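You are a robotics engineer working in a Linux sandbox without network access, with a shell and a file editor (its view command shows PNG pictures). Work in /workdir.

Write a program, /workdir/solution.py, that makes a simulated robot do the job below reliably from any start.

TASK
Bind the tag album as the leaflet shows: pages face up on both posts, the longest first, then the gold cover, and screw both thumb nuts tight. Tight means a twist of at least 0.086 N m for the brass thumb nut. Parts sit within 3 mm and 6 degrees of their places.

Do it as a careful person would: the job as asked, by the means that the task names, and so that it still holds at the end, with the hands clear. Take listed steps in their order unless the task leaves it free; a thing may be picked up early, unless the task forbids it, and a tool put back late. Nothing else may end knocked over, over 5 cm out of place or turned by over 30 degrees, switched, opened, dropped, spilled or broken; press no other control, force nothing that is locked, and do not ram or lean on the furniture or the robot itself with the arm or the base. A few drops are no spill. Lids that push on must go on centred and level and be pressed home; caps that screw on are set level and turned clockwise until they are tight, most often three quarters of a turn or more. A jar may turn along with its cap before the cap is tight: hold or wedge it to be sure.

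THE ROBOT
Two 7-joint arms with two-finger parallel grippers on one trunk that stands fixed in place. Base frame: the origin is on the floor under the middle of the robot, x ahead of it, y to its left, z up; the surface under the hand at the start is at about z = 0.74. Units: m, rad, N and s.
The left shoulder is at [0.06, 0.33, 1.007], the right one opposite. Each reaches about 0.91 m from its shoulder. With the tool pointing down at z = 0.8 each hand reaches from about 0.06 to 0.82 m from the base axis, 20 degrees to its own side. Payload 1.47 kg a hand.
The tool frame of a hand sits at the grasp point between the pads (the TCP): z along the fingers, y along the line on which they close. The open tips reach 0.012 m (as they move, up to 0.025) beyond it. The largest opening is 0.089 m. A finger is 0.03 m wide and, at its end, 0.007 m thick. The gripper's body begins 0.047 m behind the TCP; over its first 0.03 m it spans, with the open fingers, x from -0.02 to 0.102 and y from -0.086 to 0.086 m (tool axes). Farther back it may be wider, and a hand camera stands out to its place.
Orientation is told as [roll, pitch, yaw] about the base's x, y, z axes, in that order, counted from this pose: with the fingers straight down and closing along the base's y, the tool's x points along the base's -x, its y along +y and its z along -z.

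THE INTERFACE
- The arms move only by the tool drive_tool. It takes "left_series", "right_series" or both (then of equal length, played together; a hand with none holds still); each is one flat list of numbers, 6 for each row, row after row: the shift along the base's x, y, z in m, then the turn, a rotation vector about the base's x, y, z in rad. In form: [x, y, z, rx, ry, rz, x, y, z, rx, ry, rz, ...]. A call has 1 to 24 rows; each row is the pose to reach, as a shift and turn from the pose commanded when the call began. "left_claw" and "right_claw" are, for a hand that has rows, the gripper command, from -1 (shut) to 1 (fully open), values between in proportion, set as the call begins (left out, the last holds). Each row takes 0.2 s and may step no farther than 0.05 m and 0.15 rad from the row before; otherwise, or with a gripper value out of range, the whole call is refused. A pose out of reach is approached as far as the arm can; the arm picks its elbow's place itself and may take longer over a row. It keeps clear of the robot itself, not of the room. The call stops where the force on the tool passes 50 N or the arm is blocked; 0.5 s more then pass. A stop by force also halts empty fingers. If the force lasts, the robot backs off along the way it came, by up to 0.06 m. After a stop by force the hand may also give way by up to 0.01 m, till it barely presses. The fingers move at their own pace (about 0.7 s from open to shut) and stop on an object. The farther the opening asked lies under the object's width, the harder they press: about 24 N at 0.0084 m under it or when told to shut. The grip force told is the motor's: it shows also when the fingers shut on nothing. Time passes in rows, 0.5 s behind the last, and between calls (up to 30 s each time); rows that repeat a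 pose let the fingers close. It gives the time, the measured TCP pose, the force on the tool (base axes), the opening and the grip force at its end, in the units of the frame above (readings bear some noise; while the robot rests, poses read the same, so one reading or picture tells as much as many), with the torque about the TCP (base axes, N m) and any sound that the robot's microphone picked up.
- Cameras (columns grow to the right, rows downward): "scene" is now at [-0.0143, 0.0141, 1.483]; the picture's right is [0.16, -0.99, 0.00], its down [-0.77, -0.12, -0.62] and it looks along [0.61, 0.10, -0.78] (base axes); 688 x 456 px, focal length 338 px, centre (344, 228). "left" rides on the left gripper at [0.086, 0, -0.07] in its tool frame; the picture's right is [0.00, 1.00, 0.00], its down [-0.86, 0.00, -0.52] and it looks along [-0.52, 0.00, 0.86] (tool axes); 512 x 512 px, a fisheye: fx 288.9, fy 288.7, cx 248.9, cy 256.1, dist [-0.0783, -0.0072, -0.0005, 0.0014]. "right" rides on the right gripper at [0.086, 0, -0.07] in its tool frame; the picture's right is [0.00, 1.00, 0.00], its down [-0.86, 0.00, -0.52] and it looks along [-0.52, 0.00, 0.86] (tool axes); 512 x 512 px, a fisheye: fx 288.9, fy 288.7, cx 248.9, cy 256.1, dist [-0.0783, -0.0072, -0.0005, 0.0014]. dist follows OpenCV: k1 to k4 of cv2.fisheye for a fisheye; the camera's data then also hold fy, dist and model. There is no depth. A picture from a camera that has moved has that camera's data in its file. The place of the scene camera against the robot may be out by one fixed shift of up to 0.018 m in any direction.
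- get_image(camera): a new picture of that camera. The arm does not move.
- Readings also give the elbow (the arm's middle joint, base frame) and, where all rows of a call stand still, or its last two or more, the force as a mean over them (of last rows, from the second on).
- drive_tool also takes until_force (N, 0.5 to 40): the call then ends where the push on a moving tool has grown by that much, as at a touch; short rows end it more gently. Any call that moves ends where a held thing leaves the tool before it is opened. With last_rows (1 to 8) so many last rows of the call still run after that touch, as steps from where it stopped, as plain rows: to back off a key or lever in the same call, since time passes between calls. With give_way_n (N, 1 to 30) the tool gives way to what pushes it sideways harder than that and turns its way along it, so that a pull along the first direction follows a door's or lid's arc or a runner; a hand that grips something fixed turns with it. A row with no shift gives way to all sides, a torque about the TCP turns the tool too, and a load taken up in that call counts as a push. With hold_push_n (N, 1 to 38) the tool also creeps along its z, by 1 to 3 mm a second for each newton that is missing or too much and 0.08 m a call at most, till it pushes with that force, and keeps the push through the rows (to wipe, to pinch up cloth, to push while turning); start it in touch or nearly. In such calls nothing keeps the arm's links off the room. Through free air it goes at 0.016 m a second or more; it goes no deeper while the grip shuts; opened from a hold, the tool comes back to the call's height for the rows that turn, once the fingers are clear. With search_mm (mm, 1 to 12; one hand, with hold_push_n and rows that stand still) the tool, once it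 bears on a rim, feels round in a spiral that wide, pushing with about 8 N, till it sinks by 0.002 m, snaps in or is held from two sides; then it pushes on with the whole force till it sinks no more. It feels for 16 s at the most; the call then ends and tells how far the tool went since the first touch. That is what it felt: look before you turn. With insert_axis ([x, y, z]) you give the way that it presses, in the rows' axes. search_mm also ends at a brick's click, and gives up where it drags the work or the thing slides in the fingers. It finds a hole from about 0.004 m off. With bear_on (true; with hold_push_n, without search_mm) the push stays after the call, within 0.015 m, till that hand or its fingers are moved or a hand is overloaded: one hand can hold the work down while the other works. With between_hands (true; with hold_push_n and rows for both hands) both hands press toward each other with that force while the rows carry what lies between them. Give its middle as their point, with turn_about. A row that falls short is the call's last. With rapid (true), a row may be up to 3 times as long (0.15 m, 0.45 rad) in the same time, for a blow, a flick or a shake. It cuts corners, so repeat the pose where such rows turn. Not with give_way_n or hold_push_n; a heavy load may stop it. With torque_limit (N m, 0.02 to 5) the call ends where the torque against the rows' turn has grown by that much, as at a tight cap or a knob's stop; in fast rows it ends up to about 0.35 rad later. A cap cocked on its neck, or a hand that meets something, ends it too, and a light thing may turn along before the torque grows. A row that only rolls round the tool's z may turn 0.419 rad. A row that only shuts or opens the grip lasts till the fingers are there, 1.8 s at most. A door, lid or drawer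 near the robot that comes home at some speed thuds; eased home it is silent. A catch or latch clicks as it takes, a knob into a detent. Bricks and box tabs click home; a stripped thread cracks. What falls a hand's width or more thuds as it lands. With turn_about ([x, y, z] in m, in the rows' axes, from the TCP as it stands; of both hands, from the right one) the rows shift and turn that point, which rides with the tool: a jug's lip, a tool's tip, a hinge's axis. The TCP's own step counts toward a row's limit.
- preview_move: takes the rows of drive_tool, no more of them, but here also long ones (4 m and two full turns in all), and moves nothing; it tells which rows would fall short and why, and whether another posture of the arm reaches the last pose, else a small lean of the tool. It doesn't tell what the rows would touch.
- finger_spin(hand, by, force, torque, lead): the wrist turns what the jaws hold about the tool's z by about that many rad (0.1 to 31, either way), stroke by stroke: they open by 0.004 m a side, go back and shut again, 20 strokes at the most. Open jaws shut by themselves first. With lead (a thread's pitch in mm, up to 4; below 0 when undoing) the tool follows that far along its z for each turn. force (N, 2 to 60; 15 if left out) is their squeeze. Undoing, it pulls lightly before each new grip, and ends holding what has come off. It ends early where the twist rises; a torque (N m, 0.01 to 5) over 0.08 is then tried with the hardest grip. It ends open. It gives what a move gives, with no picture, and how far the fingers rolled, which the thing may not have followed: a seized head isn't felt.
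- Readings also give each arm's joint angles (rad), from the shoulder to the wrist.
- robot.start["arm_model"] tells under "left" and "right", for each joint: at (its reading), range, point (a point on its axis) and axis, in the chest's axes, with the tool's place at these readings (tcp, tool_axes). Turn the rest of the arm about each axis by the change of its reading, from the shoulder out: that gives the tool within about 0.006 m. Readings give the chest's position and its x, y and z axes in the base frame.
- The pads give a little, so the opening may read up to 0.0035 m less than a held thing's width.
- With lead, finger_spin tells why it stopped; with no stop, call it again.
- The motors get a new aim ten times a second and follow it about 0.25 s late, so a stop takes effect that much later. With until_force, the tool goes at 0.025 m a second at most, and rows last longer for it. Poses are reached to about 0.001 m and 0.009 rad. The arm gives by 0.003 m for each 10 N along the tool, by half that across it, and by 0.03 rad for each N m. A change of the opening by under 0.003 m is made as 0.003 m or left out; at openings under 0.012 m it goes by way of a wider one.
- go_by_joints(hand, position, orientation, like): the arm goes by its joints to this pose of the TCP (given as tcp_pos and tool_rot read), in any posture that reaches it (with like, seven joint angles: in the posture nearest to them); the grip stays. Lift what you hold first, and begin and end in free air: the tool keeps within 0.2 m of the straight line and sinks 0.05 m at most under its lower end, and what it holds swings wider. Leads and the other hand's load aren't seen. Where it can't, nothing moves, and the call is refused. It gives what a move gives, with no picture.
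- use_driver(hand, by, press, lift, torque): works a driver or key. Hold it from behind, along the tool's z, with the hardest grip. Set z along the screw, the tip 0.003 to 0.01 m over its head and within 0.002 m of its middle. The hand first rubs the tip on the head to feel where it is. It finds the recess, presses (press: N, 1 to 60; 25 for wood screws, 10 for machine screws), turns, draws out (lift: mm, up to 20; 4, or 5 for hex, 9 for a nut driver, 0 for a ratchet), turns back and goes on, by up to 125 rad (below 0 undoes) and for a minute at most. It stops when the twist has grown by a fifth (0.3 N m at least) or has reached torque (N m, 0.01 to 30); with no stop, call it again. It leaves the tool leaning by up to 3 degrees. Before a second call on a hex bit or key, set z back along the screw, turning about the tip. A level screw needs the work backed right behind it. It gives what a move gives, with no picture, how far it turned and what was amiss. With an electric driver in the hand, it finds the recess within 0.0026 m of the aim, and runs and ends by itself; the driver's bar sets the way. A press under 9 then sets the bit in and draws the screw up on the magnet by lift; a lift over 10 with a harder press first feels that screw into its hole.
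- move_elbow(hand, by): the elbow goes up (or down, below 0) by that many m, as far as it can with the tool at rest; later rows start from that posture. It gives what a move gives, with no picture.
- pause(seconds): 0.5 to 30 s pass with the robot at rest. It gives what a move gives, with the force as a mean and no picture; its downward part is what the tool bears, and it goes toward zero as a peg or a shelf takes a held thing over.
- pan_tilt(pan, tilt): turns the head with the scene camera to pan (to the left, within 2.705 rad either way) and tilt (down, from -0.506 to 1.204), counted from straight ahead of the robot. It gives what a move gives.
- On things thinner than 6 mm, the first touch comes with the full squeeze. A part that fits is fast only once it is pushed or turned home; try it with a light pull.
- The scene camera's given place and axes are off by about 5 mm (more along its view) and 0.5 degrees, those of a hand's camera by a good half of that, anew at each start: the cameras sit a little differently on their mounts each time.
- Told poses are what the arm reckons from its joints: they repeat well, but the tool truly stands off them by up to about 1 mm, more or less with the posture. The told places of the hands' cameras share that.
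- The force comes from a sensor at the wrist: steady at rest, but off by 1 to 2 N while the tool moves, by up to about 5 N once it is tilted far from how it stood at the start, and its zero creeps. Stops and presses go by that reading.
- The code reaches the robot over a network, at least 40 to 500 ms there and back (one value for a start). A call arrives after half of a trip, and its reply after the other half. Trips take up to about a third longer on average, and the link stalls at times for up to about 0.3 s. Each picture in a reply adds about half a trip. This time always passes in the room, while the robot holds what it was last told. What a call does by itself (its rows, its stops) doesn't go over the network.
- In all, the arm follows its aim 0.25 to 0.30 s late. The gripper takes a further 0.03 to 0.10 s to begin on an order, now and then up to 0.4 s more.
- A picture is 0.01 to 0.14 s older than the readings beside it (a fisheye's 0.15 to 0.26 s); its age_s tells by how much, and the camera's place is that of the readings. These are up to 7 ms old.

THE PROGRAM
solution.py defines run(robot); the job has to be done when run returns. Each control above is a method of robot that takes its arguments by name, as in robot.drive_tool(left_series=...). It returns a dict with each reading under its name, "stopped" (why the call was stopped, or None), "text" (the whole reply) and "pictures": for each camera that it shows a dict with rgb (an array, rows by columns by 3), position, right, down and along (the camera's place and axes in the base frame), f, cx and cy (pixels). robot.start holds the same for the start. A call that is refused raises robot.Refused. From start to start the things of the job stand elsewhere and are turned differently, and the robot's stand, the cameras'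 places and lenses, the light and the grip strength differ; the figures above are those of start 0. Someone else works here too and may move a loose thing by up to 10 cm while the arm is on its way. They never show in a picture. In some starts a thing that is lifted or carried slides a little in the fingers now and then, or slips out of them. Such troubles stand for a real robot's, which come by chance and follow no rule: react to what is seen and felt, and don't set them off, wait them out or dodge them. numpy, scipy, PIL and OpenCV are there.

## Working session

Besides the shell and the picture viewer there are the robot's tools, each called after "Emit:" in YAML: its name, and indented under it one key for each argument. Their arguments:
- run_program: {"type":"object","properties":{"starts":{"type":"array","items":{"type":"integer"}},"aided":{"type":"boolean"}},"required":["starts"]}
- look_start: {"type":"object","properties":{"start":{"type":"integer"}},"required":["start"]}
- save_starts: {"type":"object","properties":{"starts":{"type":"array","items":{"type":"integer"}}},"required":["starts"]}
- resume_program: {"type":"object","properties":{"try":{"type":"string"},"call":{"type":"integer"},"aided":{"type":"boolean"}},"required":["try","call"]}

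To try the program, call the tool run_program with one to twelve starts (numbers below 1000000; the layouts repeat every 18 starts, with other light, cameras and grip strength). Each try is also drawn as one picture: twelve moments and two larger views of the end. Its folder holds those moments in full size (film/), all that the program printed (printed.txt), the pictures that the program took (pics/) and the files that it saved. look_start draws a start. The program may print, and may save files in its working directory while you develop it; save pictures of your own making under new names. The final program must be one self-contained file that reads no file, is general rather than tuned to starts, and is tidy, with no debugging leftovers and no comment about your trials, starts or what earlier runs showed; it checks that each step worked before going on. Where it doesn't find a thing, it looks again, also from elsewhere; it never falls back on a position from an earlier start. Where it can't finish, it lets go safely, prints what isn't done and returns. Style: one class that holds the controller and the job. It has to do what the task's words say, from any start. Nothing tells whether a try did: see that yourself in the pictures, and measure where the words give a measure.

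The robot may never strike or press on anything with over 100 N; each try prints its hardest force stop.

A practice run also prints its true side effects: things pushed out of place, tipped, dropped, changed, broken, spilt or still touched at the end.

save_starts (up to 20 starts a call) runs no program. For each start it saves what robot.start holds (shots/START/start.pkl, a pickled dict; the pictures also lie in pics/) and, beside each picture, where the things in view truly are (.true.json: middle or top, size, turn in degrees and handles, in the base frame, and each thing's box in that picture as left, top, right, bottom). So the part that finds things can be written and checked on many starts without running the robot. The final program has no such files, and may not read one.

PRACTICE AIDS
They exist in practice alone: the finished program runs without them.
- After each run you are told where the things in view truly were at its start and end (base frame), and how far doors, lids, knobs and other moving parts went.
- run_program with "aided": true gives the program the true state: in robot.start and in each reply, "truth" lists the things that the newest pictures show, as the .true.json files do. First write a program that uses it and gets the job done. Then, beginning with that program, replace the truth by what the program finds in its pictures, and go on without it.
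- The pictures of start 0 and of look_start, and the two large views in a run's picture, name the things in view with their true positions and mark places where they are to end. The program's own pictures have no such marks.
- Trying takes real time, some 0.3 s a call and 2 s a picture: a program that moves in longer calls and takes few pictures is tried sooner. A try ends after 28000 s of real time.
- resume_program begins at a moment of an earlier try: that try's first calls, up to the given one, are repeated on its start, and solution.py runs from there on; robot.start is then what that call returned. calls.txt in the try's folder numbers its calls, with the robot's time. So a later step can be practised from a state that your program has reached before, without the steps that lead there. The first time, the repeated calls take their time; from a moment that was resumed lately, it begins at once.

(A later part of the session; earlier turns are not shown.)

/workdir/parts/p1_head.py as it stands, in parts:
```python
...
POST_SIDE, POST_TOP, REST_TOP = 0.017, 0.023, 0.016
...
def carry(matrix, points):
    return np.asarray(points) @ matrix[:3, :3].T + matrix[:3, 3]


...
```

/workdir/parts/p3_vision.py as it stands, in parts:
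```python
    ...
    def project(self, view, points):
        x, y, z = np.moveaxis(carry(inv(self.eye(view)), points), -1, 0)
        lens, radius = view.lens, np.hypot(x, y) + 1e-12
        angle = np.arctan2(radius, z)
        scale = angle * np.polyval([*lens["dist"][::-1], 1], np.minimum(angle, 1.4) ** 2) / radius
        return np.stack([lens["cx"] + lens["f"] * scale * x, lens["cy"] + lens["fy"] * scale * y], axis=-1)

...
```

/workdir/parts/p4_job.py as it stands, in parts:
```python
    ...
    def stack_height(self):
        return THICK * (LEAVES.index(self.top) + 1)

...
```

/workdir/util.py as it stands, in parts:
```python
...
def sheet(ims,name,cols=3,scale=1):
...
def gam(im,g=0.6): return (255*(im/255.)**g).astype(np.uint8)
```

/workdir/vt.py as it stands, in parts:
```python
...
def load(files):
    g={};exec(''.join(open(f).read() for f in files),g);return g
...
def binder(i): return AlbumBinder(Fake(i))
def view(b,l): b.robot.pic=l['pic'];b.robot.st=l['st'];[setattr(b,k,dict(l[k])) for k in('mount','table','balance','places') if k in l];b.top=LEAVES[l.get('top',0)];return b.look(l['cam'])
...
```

```bash
cd /workdir; sed 's/array//g' runs/009_start0/trace.txt | cut -c1-170 | grep -v "note.*page"; for i in 1 6 11; do echo == $i; sed 's/array//g' runs/009_start$i/trace.txt | cut -c1-200 | sed -n '/take thumb/,$p' | head -12; done
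```

```text
  22.5 #2 note album back (([0.5707, 0.1475, 0.7394]), ([-59.4,   0.3]))
  22.5 #2 note gold cover (([ 0.6272, -0.1028,  0.7593]), ([-97.5,   0.1]))
  76.8 mount left table 0.7400 [ 2.33 -2.04 -1.43] mm [ 0.1  0.1 -0. ] deg | F[0.0, -0.2, 0.2] Tz0.00 w0.0887 g0 
 110.0 mount right table 0.7396 [ 1.43 -1.32 -2.4 ] mm [-0.  0.  0.] deg | F[-0.3, -0.4, -0.1] Tz0.00 w0.0887 g0 
 115.5 take red page right lean 0.00
 121.8 took None | F[0.5, 0.2, -0.1] Tz0.01 w0.0561 g18 
 125.2 slid [0.12 0.2  0.31] mm [-0.9 -0.  -0. ] deg | F[0.2, 0.0, -0.2] Tz0.00 w0.0561 g18 
 125.2 posts [ 0.08  0.35 -0.1  -0.4 ] | F[0.2, 0.0, -0.2] Tz0.00 w0.0561 g18 
 131.8 lowered [  0.1   -0.17 -12.7 ] mm [ 0.1  0.2 -0. ] deg | F[0.3, 0.2, -0.2] Tz0.00 w0.0561 g18 
 135.9 after [-0.31 -0.29  0.7 ] mm [-0.7  0.2  0. ] deg | F[-0.3, -0.5, -0.1] Tz0.00 w0.0887 g0 
 145.8 take green page left lean 0.00
 152.3 took None | F[-0.1, 0.0, 0.0] Tz0.00 w0.0561 g18 
 156.1 slid [-0.04  0.15 -0.72] mm [ 0.1 -0.2  0.1] deg | F[0.0, -0.3, -0.6] Tz0.00 w0.0561 g18 
 156.1 posts [-0.23  1.   -0.1   0.9 ] | F[0.0, -0.3, -0.6] Tz0.00 w0.0561 g18 
 162.5 lowered [ -0.14   0.3  -11.88] mm [-0.3  0.   0. ] deg | F[0.1, -0.6, 0.1] Tz0.01 w0.0561 g18 
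 166.5 after [-0.04  0.19  0.09] mm [-0.2  0.6 -0. ] deg | F[-0.1, -0.4, 0.2] Tz0.00 w0.0639 g0 
 170.2 take white page left lean 0.00
 176.8 took None | F[-0.3, -0.3, 0.1] Tz0.01 w0.0561 g18 
 180.3 slid [ 0.07  0.39 -0.17] mm [-0.1 -0.2 -0.1] deg | F[-0.1, -0.1, -0.6] Tz0.00 w0.0561 g18 
 180.3 posts [-0.58  0.27 -0.35  0.65] | F[-0.1, -0.1, -0.6] Tz0.00 w0.0561 g18 
 185.1    drive left gap [-0.2  0.5 -4.3] {'until_force': 4.0} F[0.0, -0.4, -0.5] stopped in row 11 (left hand): the force on the tool changed by as much as was asked; th
 186.2 lowered [ 0.29  0.55 -3.47] mm [-0.1  0.8 -0.1] deg | F[-0.3, -0.4, -0.3] Tz0.01 w0.0561 g18 
 190.5 after [-0.07 -0.02  0.32] mm [-0.4  0.2  0.1] deg | F[-0.3, 0.2, -0.4] Tz0.00 w0.0639 g0 
 199.1 take blue page right lean 0.00
 205.6 took None | F[0.2, 0.2, 0.1] Tz0.00 w0.0561 g18 
 209.5 slid [-0.24  0.21 -0.  ] mm [-1.   0.2 -0.2] deg | F[0.2, 0.3, -0.1] Tz-0.01 w0.0561 g18 
 209.5 posts [-0.94  0.56 -0.44  0.08] | F[0.2, 0.3, -0.1] Tz-0.01 w0.0561 g18 
 215.1 lowered [ 0.03  0.02 -6.83] mm [ 0.6 -0.1 -0.2] deg | F[0.2, 0.1, -0.2] Tz0.00 w0.0561 g18 
 219.1 after [ 0.06 -0.19 -0.42] mm [-0.9  0.8  0.6] deg | F[0.0, -0.3, -0.2] Tz0.00 w0.0639 g0 
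 228.2 take pink page left lean 0.00
 234.2 took None | F[-0.5, 0.0, -0.1] Tz0.01 w0.0561 g18 
 238.2 slid [ 0.37  0.31 -0.26] mm [ 0.  -0.  -0.1] deg | F[-0.2, -0.1, -0.3] Tz0.01 w0.0561 g18 
 238.2 posts [-1.08  0.35 -0.67  0.44] | F[-0.2, -0.1, -0.3] Tz0.01 w0.0561 g18 
 243.0    drive left gap [-0.7  0.3 -6.4] {'until_force': 4.0} F[-0.4, -0.4, 0.2] stopped in row 7 (left hand): the force on the tool changed by as much as was asked; the
 244.1 lowered [ 0.49 -0.13  2.47] mm [0.3 0.4 0.3] deg | F[-0.5, -0.2, -0.6] Tz0.01 w0.0561 g17 
 247.7 slid [-0.    0.06 -0.04] mm [-0.3 -0.1 -0.2] deg | F[0.3, -0.1, -0.5] Tz0.00 w0.0561 g18 
 247.7 posts [-1.    0.37 -0.65  0.37] | F[0.3, -0.1, -0.5] Tz0.00 w0.0561 g18 
 253.0 lowered [-0.5  -0.38 -2.79] mm [ 1.4 -1.8  1.1] deg | F[0.2, -0.6, 1.4] Tz0.00 w0.0561 g18 
 257.1 after [-1.27  0.06  0.67] mm [-0.6  0.3 -0.6] deg | F[-0.1, -0.2, -0.1] Tz0.00 w0.0639 g0 
 265.3 #37 note gold cover (([ 0.6302, -0.1033,  0.7584]), ([-97.7,   0.7]))
 265.3 take gold cover right lean 0.00
 271.8 took None | F[0.3, 0.3, 0.1] Tz0.00 w0.0561 g18 
 275.6 slid [0.04 0.08 0.11] mm [ 0.2  0.2 -0.2] deg | F[0.3, 0.2, 0.1] Tz0.00 w0.0561 g18 
 275.6 posts [-0.5   0.48  0.06 -0.08] | F[0.3, 0.2, 0.1] Tz0.00 w0.0561 g18 
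 280.4 lowered [ 0.01  0.04 -1.5 ] mm [ 0.  -0.2  0.3] deg | F[0.2, 0.4, -0.1] Tz0.00 w0.0561 g18 
 284.4 after [0.05 0.02 0.33] mm [-0.4  0.5  0.4] deg | F[0.1, 0.0, -0.1] Tz0.01 w0.0639 g0 
 300.5 #43 note thumb nut (([ 0.6426, -0.0254,  0.7396]), ([0., 0.]))
 305.6 #44 note thumb nut (([ 0.6419, -0.026 ,  0.74  ]), ([0., 0.]))
 305.6 take thumb nut left lean 0.00
 310.2 took None | F[0.1, 0.0, 0.1] Tz-0.01 w0.0177 g24 
 311.3 nut gripped [-1.5   0.33  0.  ] mm [ 0. -0. -0.] deg | F[0.0, 0.0, 0.4] Tz0.00 w0.0177 g24 
 314.9 nut carried [-1.5   0.33  0.  ] mm [-0.  0. -0.] deg | F[-0.3, 0.1, -1.0] Tz0.00 w0.0177 g24 
 314.9 posts [-0.33 -0.1   0.4  -0.06] | F[-0.3, 0.1, -1.0] Tz0.00 w0.0177 g24 
 320.2    drive left gap [-0.3 -0.2 -2.6] {'until_force': 4.0} F[0.2, -0.3, -0.1] stopped in row 11 (left hand): the force on the tool changed by as much as was asked; th
 320.2 nut set [ 0.31 -0.05 -0.87] mm [0.3 0.  0. ] deg | F[0.2, -0.3, -0.1] Tz0.00 w0.0177 g24 stopped in row 11 (left hand): the force on the tool changed
 327.9    drive right gap [ 2.2  0.7 -3.3] {'until_force': 4.0} F[-0.2, 0.4, 1.6] stopped in row 11 (right hand): the force on the tool changed by as much as was asked; t
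 331.5 stroke 1.7 | F[1.3, -1.7, -1.2] Tz-0.01 w0.0177 g24 
 337.8 stroke 3.78 | F[1.1, -1.8, -0.6] Tz-0.02 w0.0180 g24 
 344.5 stroke 5.84 | F[0.4, -1.1, -0.6] Tz-0.02 w0.0180 g24 
 351.2 stroke 7.92 | F[-0.3, -0.6, 0.1] Tz0.01 w0.0177 g24 
 357.8 stroke 10.0 | F[-0.1, -0.8, -0.3] Tz0.01 w0.0180 g24 
 364.6 stroke 12.07 | F[0.9, -2.0, -0.4] Tz-0.02 w0.0180 g24 
 370.9 stroke 14.14 | F[-0.8, -2.0, -0.4] Tz-0.02 w0.0180 g24 
 377.2 stroke 16.21 | F[0.0, 0.8, 2.1] Tz0.00 w0.0177 g24 
 384.0 stroke 18.29 | F[0.0, -1.0, -0.3] Tz0.01 w0.0177 g24 
 390.3 stroke 20.36 | F[-0.6, -1.2, 0.0] Tz-0.01 w0.0180 g24 
 397.0 stroke 22.44 | F[-0.1, -0.2, -0.6] Tz-0.02 w0.0177 g24 
 403.3 stroke 24.51 | F[-0.5, 0.0, -0.6] Tz-0.01 w0.0177 g24 
 409.6 stroke 26.58 | F[-1.6, -1.2, 0.0] Tz-0.02 w0.0180 g23 
 416.4 stroke 28.66 | F[-1.6, -0.2, 0.2] Tz-0.01 w0.0177 g24 
 422.9 stroke 30.73 | F[0.0, -0.9, -0.3] Tz0.00 w0.0177 g24 
 429.2 stroke 32.8 | F[0.6, -1.4, 1.5] Tz-0.02 w0.0180 g24 
 435.4 stroke 33.96 | F[0.4, -0.1, -0.2] Tz-0.09 w0.0180 g24 stopped in row 4 (left hand): the torque grew by the amount 
 441.9 stroke 34.36 | F[0.3, 0.8, -0.4] Tz-0.07 w0.0180 g24 stopped in row 6 (left hand): the torque grew by the amount 
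 450.3    drive right gap [-0.7 -0.3  7.5] {} F[0.6, 0.0, -0.3] None
 462.9 #49 note thumb nut (([0.3892, 0.0744, 0.74  ]), ([0., 0.]))
 467.4 #50 note thumb nut (([0.3898, 0.0734, 0.74  ]), ([0., 0.]))
 467.4 take thumb nut left lean 0.00
 472.1 took None | F[0.0, 0.0, 0.0] Tz0.00 w0.0180 g24 
 473.2 nut gripped [-1.33  0.33  0.  ] mm [-0.  0. -0.] deg | F[0.2, 0.0, -0.1] Tz0.00 w0.0180 g24 
 476.9 nut carried [-1.33  0.33  0.  ] mm [ 0. -0.  0.] deg | F[-0.2, 0.1, -0.5] Tz0.00 w0.0180 g24 
 476.9 posts [-1.17 -1.    1.13  1.15] | F[-0.2, 0.1, -0.5] Tz0.00 w0.0180 g24 
 482.1    drive left gap [-0.5  0.1 -2.5] {'until_force': 4.0} F[0.2, 0.1, 0.5] stopped in row 11 (left hand): the force on the tool changed by as much as was asked; the 
 482.1 nut set [ 0.45  0.2  -0.99] mm [0.2 0.1 0.1] deg | F[0.2, 0.1, 0.5] Tz-0.01 w0.0177 g24 stopped in row 11 (left hand): the force on the tool changed
 489.4    drive right gap [ 3.2 -0.2 -3.1] {'until_force': 4.0} F[-0.2, 0.8, 2.2] stopped in row 11 (right hand): the force on the tool changed by as much as was asked; t
 493.0 stroke 1.71 | F[1.5, -1.8, -1.5] Tz0.01 w0.0177 g24 
 499.4 stroke 3.77 | F[1.1, -1.7, -0.5] Tz0.00 w0.0180 g24 
 505.9 stroke 5.84 | F[0.5, -1.7, -0.3] Tz0.00 w0.0180 g24 
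 512.2 stroke 7.9 | F[0.3, -1.5, -0.2] Tz-0.01 w0.0177 g24 
 518.5 stroke 9.96 | F[-0.1, 0.3, -0.4] Tz0.01 w0.0177 g24 
 525.1 stroke 12.02 | F[0.7, -1.7, -0.6] Tz-0.02 w0.0180 g24 
 531.8 stroke 14.09 | F[0.1, 1.4, 1.9] Tz-0.01 w0.0177 g24 
 538.2 stroke 16.16 | F[-2.1, -0.2, 3.1] Tz0.01 w0.0177 g24 
 544.5 stroke 18.22 | F[-2.2, -0.3, -0.2] Tz0.01 w0.0180 g24 
 550.8 stroke 20.28 | F[-0.4, 0.9, -0.4] Tz-0.01 w0.0180 g24 
 557.5 stroke 22.34 | F[-2.5, 0.7, -0.3] Tz0.01 w0.0180 g24 
 563.8 stroke 24.4 | F[-0.4, 0.9, -0.4] Tz-0.01 w0.0177 g24 
 570.1 stroke 26.46 | F[-0.4, 0.3, -0.6] Tz-0.02 w0.0177 g24 
 576.4 stroke 28.53 | F[-1.3, 0.6, -0.4] Tz-0.02 w0.0180 g24 
 582.8 stroke 30.59 | F[-2.4, 2.6, -0.4] Tz0.01 w0.0177 g24 
 589.2 stroke 32.67 | F[-2.6, 3.4, 2.7] Tz0.02 w0.0177 g24 
 595.9 stroke 34.3 | F[-2.1, -1.2, -0.2] Tz-0.10 w0.0180 g24 stopped in row 6 (left hand): the torque grew by the amount 
 601.3 stroke 34.43 | F[-1.1, -0.1, -0.2] Tz-0.06 w0.0177 g24 stopped in row 3 (left hand): the torque grew by the amount 
 603.7    drive left gap [0.8 1.8 0.3] {} F[-0.1, 0.1, -0.5] None
 611.0    drive right gap [-0.5 -0.8  7.8] {} F[0.2, 0.4, -0.1] None
== 1
 316.8 take thumb nut left lean 0.00
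 321.7 took None | F[0.1, -0.2, -0.1] Tz0.02 w0.0176 g28 
 322.9 nut gripped [-0.67 -0.17  0.  ] mm [ 0. -0.  0.] deg | F[0.1, -0.2, 0.0] Tz0.02 w0.0176 g28 
 326.5 nut carried [-0.67 -0.17  0.  ] mm [ 0.  0. -0.] deg | F[0.1, -0.2, -0.4] Tz0.02 w0.0176 g28 
 326.5 posts [-1.12 -1.17  1.12 -0.92] | F[0.1, -0.2, -0.4] Tz0.02 w0.0176 g28 
 332.3 nut set [ 0.66  0.15 -1.92] mm [-0.  -0.1 -0.2] deg | F[-0.6, 0.2, 2.3] Tz0.00 w0.0180 g28 
 332.3 #46 SETBACK the thumb nut missed its post
 334.4    drive left gap [-0.7  0.9 -6.6] {} F[-2.8, 2.4, 13.0] None
 335.8    drive left gap [ -0.9   1.1 -17.8] {'until_force': 4.0} F[0.1, -0.1, -1.2] stopped in row 3 (left hand): the force on the tool changed by as much as was asked; the commanded pose now lies on
 357.9 #49 note thumb nut (([ 0.616 , -0.1959,  0.7397]), ([0., 0.]))
 365.6 #50 note thumb nut (([ 0.6155, -0.1956,  0.7397]), ([0., 0.]))
 365.6 take thumb nut right lean 0.00
== 6
 296.5 take thumb nut right lean 0.00
 301.2 took None | F[0.3, 0.3, 0.4] Tz-0.01 w0.0179 g28 
 317.5 #44 note thumb nut (([ 0.5561, -0.0769,  0.7401]), ([0., 0.]))
 317.5 take thumb nut left lean 0.00
 321.9 took None | F[-0.1, -0.4, 0.2] Tz0.01 w0.0175 g28 
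 323.0 nut gripped [-0.67  0.17 -0.  ] mm [-0.  0. -0.] deg | F[-0.1, -0.3, 0.4] Tz0.00 w0.0175 g28 
 325.5 nut carried [-0.67  0.17  0.  ] mm [ 0. -0.  0.] deg | F[0.1, -0.4, -0.1] Tz0.01 w0.0175 g28 
 325.5 posts [-0.08 -0.71  0.35 -0.94] | F[0.1, -0.4, -0.1] Tz0.01 w0.0175 g28 
 330.9 nut set [-0.64  0.14 -1.93] mm [ 0.   0.1 -0.1] deg | F[0.0, 0.2, 2.2] Tz-0.01 w0.0175 g28 
 330.9 #46 SETBACK the thumb nut missed its post
 332.5    drive left gap [-1.4  1.3 -7.5] {} F[-2.1, 1.2, 10.3] None
 333.9    drive left gap [ -1.1   0.9 -19.8] {'until_force': 4.0} F[-0.3, -0.3, 0.7] stopped in row 4 (left hand): the force on the tool changed by as much as was asked; the commanded pose now lies on
== 11
 319.9 take thumb nut left lean 0.00
 324.7 took None | F[-0.2, 0.2, 0.3] Tz-0.01 w0.0176 g28 
 325.9 nut gripped [-0.83  0.    0.  ] mm [-0. -0.  0.] deg | F[-0.2, 0.1, 0.6] Tz-0.01 w0.0176 g28 
 329.1 nut carried [-0.83  0.    0.  ] mm [ 0.  0. -0.] deg | F[-0.4, 0.2, -0.3] Tz-0.01 w0.0176 g28 
 329.1 posts [ 0.12 -1.17  0.62 -1.17] | F[-0.4, 0.2, -0.3] Tz-0.01 w0.0176 g28 
 334.3 nut set [ 0.45  0.05 -1.83] mm [ 0.1 -0.  -0.1] deg | F[-0.4, 1.1, 1.8] Tz0.00 w0.0176 g28 
 334.3 #50 SETBACK the thumb nut missed its post
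 336.1    drive left gap [-1.2  0.8 -7.7] {} F[-3.0, 2.0, 13.6] None
 338.2    drive left gap [ -1.6   1.  -14.2] {'until_force': 4.0} F[-1.2, 0.5, 1.0] stopped in row 7 (left hand): the force on the tool changed by as much as was asked; the commanded pose now lies on 
 359.0 #53 note thumb nut (([0.8304, 0.2177, 0.74  ]), ([0., 0.]))
 363.7 #54 note thumb nut (([0.8302, 0.2174, 0.74  ]), ([0., 0.]))
 363.7 take thumb nut left lean 0.30
```

View /workdir/runs/009_start0/film.png

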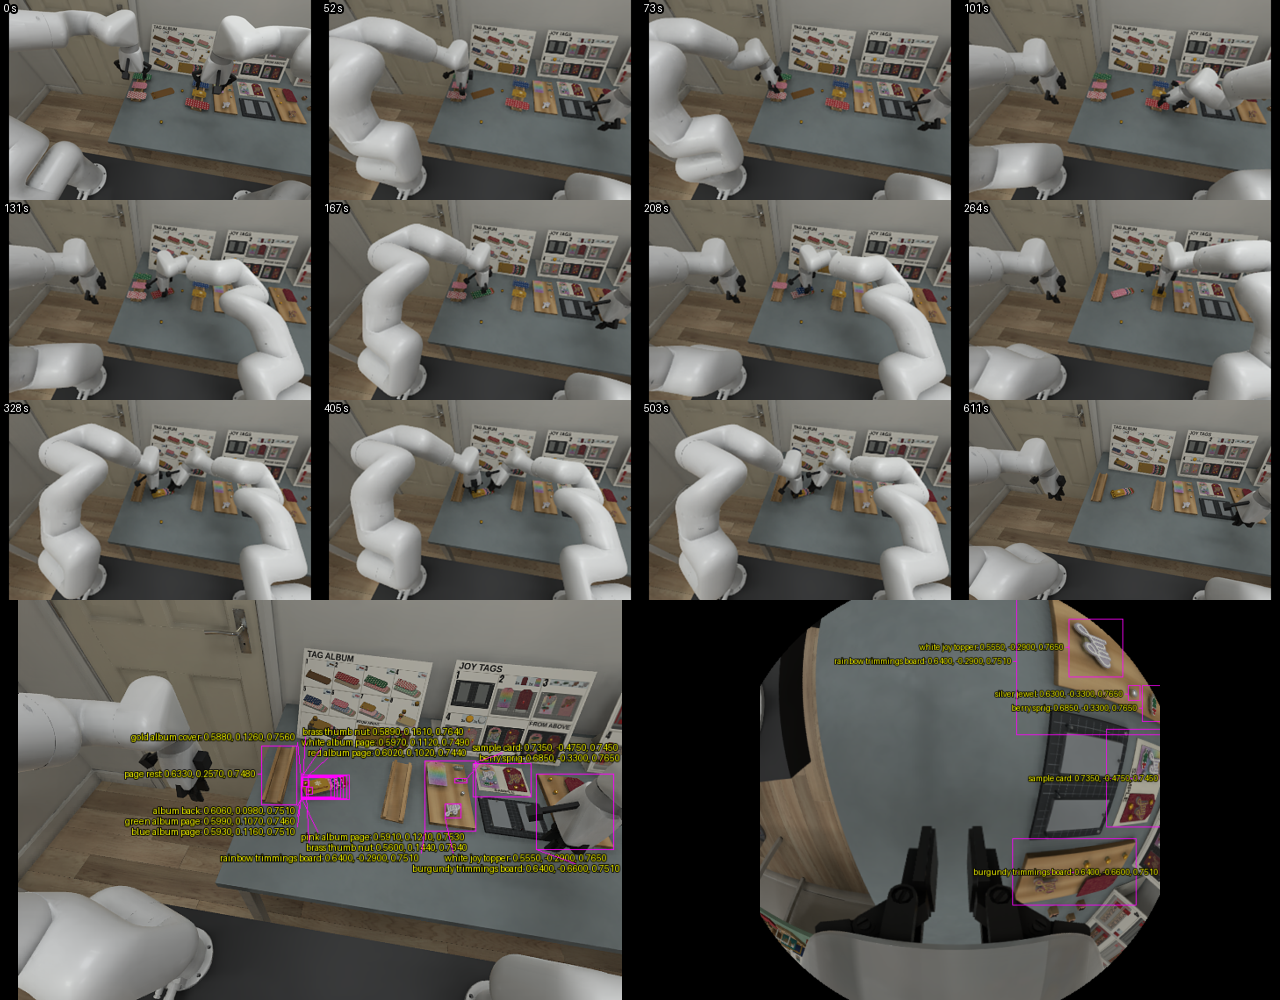

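```bash
cd /workdir && grep -h "stopped in row" runs/009*/trace.txt | grep drive | sed 's/.*stopped/stopped/' | sed 's/row [0-9]*//' | sort | uniq -c; grep -h -E "posts|lowered|after|slid" runs/009_start{1,6,11}/trace.txt | cut -d'|' -f1 | paste - - - - | cut -c1-220; cat > t9.py <<'E'
from vt import *
ims=[]
for i in (0,1,6,11):
    b=binder(i);L=pickle.load(open(f'runs/009_start{i}/log.pkl','rb'));seen=set()
    for n,l in enumerate(L):
        first=l['tag']=='thread/held_leaf' or (l['tag']=='fasten/set_nut' and L[n-1]['tag']==l['tag'])
        if first and l['top'] not in seen and (i<2 or l['top']==6):
            seen.add(l['top']);v=view(b,l);P=L[n+1]['places'][b.top.name]
            free=POST_TOP-b.stack_height();a=np.linspace(0,6.28,14)
            o=b.project(v,P[:3,3]).round()-(75,24)
            im=cv2.resize(gam(v.rgb.clip(0,255)[int(o[1]):int(o[1])+48,int(o[0]):int(o[0])+150]),None,fx=6,fy=6,interpolation=cv2.INTER_CUBIC)
            p=b.project(v,carry(P,[(.0023*np.cos(t),s*.017+.0023*np.sin(t),z) for t in a for z in(free,) for s in(-1,1)]))
            for q in (p-o+.5)*6: cv2.circle(im,tuple(map(int,q)),1,(0,255,255),-1)
            ims.append(im)
sheet(ims,'a',2)
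E
python3 t9.py
```

```text
     13 stopped in  (left hand): the force on the tool changed by as much as was asked; the commanded pose now lies on the row's line, as far along as the tool got
      4 stopped in  (right hand): the force on the tool changed by as much as was asked; the commanded pose now lies on the row's line, as far along as the tool got
 130.0 slid [ 0.08  0.   -0.15] mm [-0.3 -0.3 -0.1] deg 	 130.0 posts [ 0.06  0.29 -0.17 -0.25] 	 136.8 lowered [ -0.52  -0.29 -13.69] mm [ 0.2 -0.2 -0.1] deg 	 141.7 after [-0.53 -0.5   0.66] mm [-0.1  0.2 -0.1] deg 
 162.2 slid [-0.16 -0.34 -0.2 ] mm [ 0.9  0.  -0. ] deg 	 162.2 posts [-0.06 -0.35 -0.06  0.85] 	 168.7 lowered [  0.38   0.15 -11.83] mm [-0.9 -0.1  0.1] deg 	 173.2 after [ 0.67  0.05 -0.13] mm [-0.   0.3 -0.1] deg 
 187.5 slid [ 0.3  -0.09 -0.15] mm [ 0.5 -0.3 -0.1] deg 	 187.5 posts [-0.83  0.06 -0.92  0.77] 	 192.9 lowered [0.13 0.68 1.76] mm [-0.   0.4 -0.1] deg 	 196.6 slid [-0.01 -0.01 -0.01] mm [0. 0. 0.] deg 
 196.6 posts [-0.81  0.1  -0.81  0.71] 	 202.8 lowered [-0.21 -0.11 -9.04] mm [ 0.2 -0.3  0.3] deg 	 207.1 after [-0.42 -0.13  0.19] mm [-0.2  0.1  0.2] deg 	 227.8 slid [-1.11 -0.13  1.74] mm [-0.   0.2  0.1] deg 
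 227.8 posts [-0.94  1.06 -0.69 -0.42] 	 233.4 lowered [ 0.39  0.15 -5.36] mm [-0.5 -0.1 -0.2] deg 	 237.7 after [ 0.9   0.13 -1.92] mm [-0.1 -0.2 -0.4] deg 	 256.6 slid [ 0.22 -0.18 -0.58] mm [ 0.6  0.  -0. ] deg 
 256.6 posts [-0.67  0.5  -0.96  0.46] 	 262.1 lowered [-0.45  0.05 -4.32] mm [-0.2  0.2  0.1] deg 	 266.4 after [-0.57 -0.06  0.04] mm [ 0.   0.1 -0. ] deg 	 285.8 slid [-0.46 -0.02  0.28] mm [-0.3  0.3 -0.2] deg 
 285.8 posts [-0.69  0.48 -0.67  0.02] 	 291.1 lowered [-0.21 -0.13 -1.15] mm [0.1 0.2 0.1] deg 	 295.3 after [-0.28 -0.26 -0.17] mm [-0.3  0.8  0.1] deg 	 326.5 posts [-1.12 -1.17  1.12 -0.92] 
 443.5 posts [-1.17  0.46 -0.44 -0.29] 	 126.7 slid [ 0.38 -0.36 -0.34] mm [-0.1 -0.2 -0.1] deg 	 126.7 posts [-0.    0.52 -0.19 -0.1 ] 	 132.8 lowered [  0.3   -0.05 -13.47] mm [-0.2 -0.   0. ] deg 
 136.8 after [-0.21 -0.    0.24] mm [-0.2  0.1 -0.1] deg 	 149.6 slid [-0.26 -0.35 -0.08] mm [-0.7  0.1 -0.1] deg 	 149.6 posts [ 0.77  0.1   0.79 -0.62] 	 155.1 lowered [-0.06 -0.2  -9.46] mm [-0.6 -0.2 -0. ] deg 
 158.7 after [-0.05 -0.44  0.15] mm [-0.   0.3 -0.1] deg 	 177.1 slid [0.22 0.08 0.16] mm [ 0.6  0.2 -0. ] deg 	 177.1 posts [-0.87  0.12 -0.69 -0.81] 	 182.4 lowered [-0.1   0.74 -6.36] mm [-0.   0.  -0.2] deg 
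 186.0 after [-0.21  0.58  0.12] mm [ 0.2  0.1 -0.1] deg 	 215.9 slid [-0.29 -0.53  0.19] mm [1.2 0.1 0.1] deg 	 215.9 posts [-0.48  0.38 -0.19 -0.87] 	 221.0 lowered [ 0.22  0.4  -6.15] mm [-0.4  0.3 -0.1] deg 
 224.7 after [0.19 0.06 0.26] mm [-0.   0.5 -0.3] deg 	 241.8 slid [ 0.07  0.18 -0.34] mm [-0.  -0.4 -0.2] deg 	 241.8 posts [-1.   -0.23 -0.67 -0.67] 	 246.3 lowered [ 0.06  0.03 -2.15] mm [0.5 0.2 0.5] deg 
 249.7 after [0.34 0.04 0.15] mm [0.  0.  0.3] deg 	 267.0 slid [ 0.32 -0.36 -0.25] mm [ 0.5  0.1 -0.3] deg 	 267.0 posts [-0.98 -0.44 -0.58 -0.77] 	 271.5 lowered [-0.01  0.14 -1.66] mm [-0.2 -0.1 -0.1] deg 
 274.8 after [-0.2  -0.14  0.15] mm [-0.3  0.5 -0.1] deg 	 325.5 posts [-0.08 -0.71  0.35 -0.94] 	 127.6 slid [ 0.33  0.1  -0.44] mm [-0.3 -0.2 -0.1] deg 	 127.6 posts [ 0.04  0.42 -0.04 -0.15] 
 134.1 lowered [  0.32  -0.14 -13.56] mm [-0.1  0.  -0.1] deg 	 138.1 after [0.16 0.19 0.48] mm [-0.5  0.2 -0.3] deg 	 158.1 slid [ 0.51  0.09 -0.32] mm [ 0.1 -0.3 -0.1] deg 	 158.1 posts [-0.65  0.44 -0.79  0.44] 
 164.2 lowered [ -0.07   0.   -10.92] mm [0.5 0.1 0.2] deg 	 168.2 after [0.18 0.02 0.2 ] mm [0.2 0.5 0.5] deg 	 181.8 slid [-0.33 -0.01 -0.9 ] mm [ 0.1 -0.3  0. ] deg 	 181.8 posts [-0.58  0.1  -0.48  0.44] 
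 187.7 lowered [-0.19  0.01 -9.23] mm [ 0.3 -0.2  0. ] deg 	 191.7 after [-0.33 -0.04  0.08] mm [-0.5  0.3 -0.1] deg 	 210.2 slid [0.21 0.   0.63] mm [0.4 0.6 0.3] deg 	 210.2 posts [-0.83  0.67 -0.44 -0.79] 
 215.8 lowered [ 0.2   0.13 -5.75] mm [-0.8 -0.2 -0.1] deg 	 219.8 after [0.3  0.31 0.13] mm [0.1 0.8 0.2] deg 	 237.8 slid [ 0.45 -0.05 -0.26] mm [ 0.2 -0.3  0.1] deg 	 237.8 posts [-1.02  0.17 -0.62  0.08] 
 242.9 lowered [0.2  0.16 1.2 ] mm [0.3 0.3 0. ] deg 	 246.5 slid [-0.01  0.02  0.01] mm [-0.2 -0.  -0.1] deg 	 246.5 posts [-1.06  0.04 -0.81 -0.04] 	 251.6 lowered [0.3  0.44 1.42] mm [-0.4 -0.1 -0.1] deg 
 255.1 slid [ 0.02  0.01 -0.04] mm [-0. -0.  0.] deg 	 255.1 posts [-0.94  0.1  -0.6  -0.04] 	 259.9 lowered [0.15 0.39 1.3 ] mm [0.8 0.2 0.4] deg 	 263.5 slid [ 0.    0.05 -0.01] mm [-0.3 -0.1 -0.2] deg 
 263.5 posts [-0.98  0.1  -0.81 -0.1 ] 	 268.7 lowered [ 0.33 -0.11 -3.18] mm [ 0.8 -1.5  0.4] deg 	 272.7 after [-0.22 -0.07  0.24] mm [-0.1  0.2 -0.1] deg 	 290.8 slid [ 0.13  0.18 -0.3 ] mm [ 0.2  0.1 -0.1] deg 
 290.8 posts [-1.08  0.15 -0.71 -0.29] 	 295.7 lowered [-0.06 -0.2  -1.74] mm [0.5 0.2 0.2] deg 	 299.7 after [-0.49 -0.72 -0.04] mm [-0.2  0.6 -0.3] deg 	 329.1 posts [ 0.12 -1.17  0.62 -1.17] 
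 434.4 posts [-0.15 -1.17  0.13  1.17] 			
```

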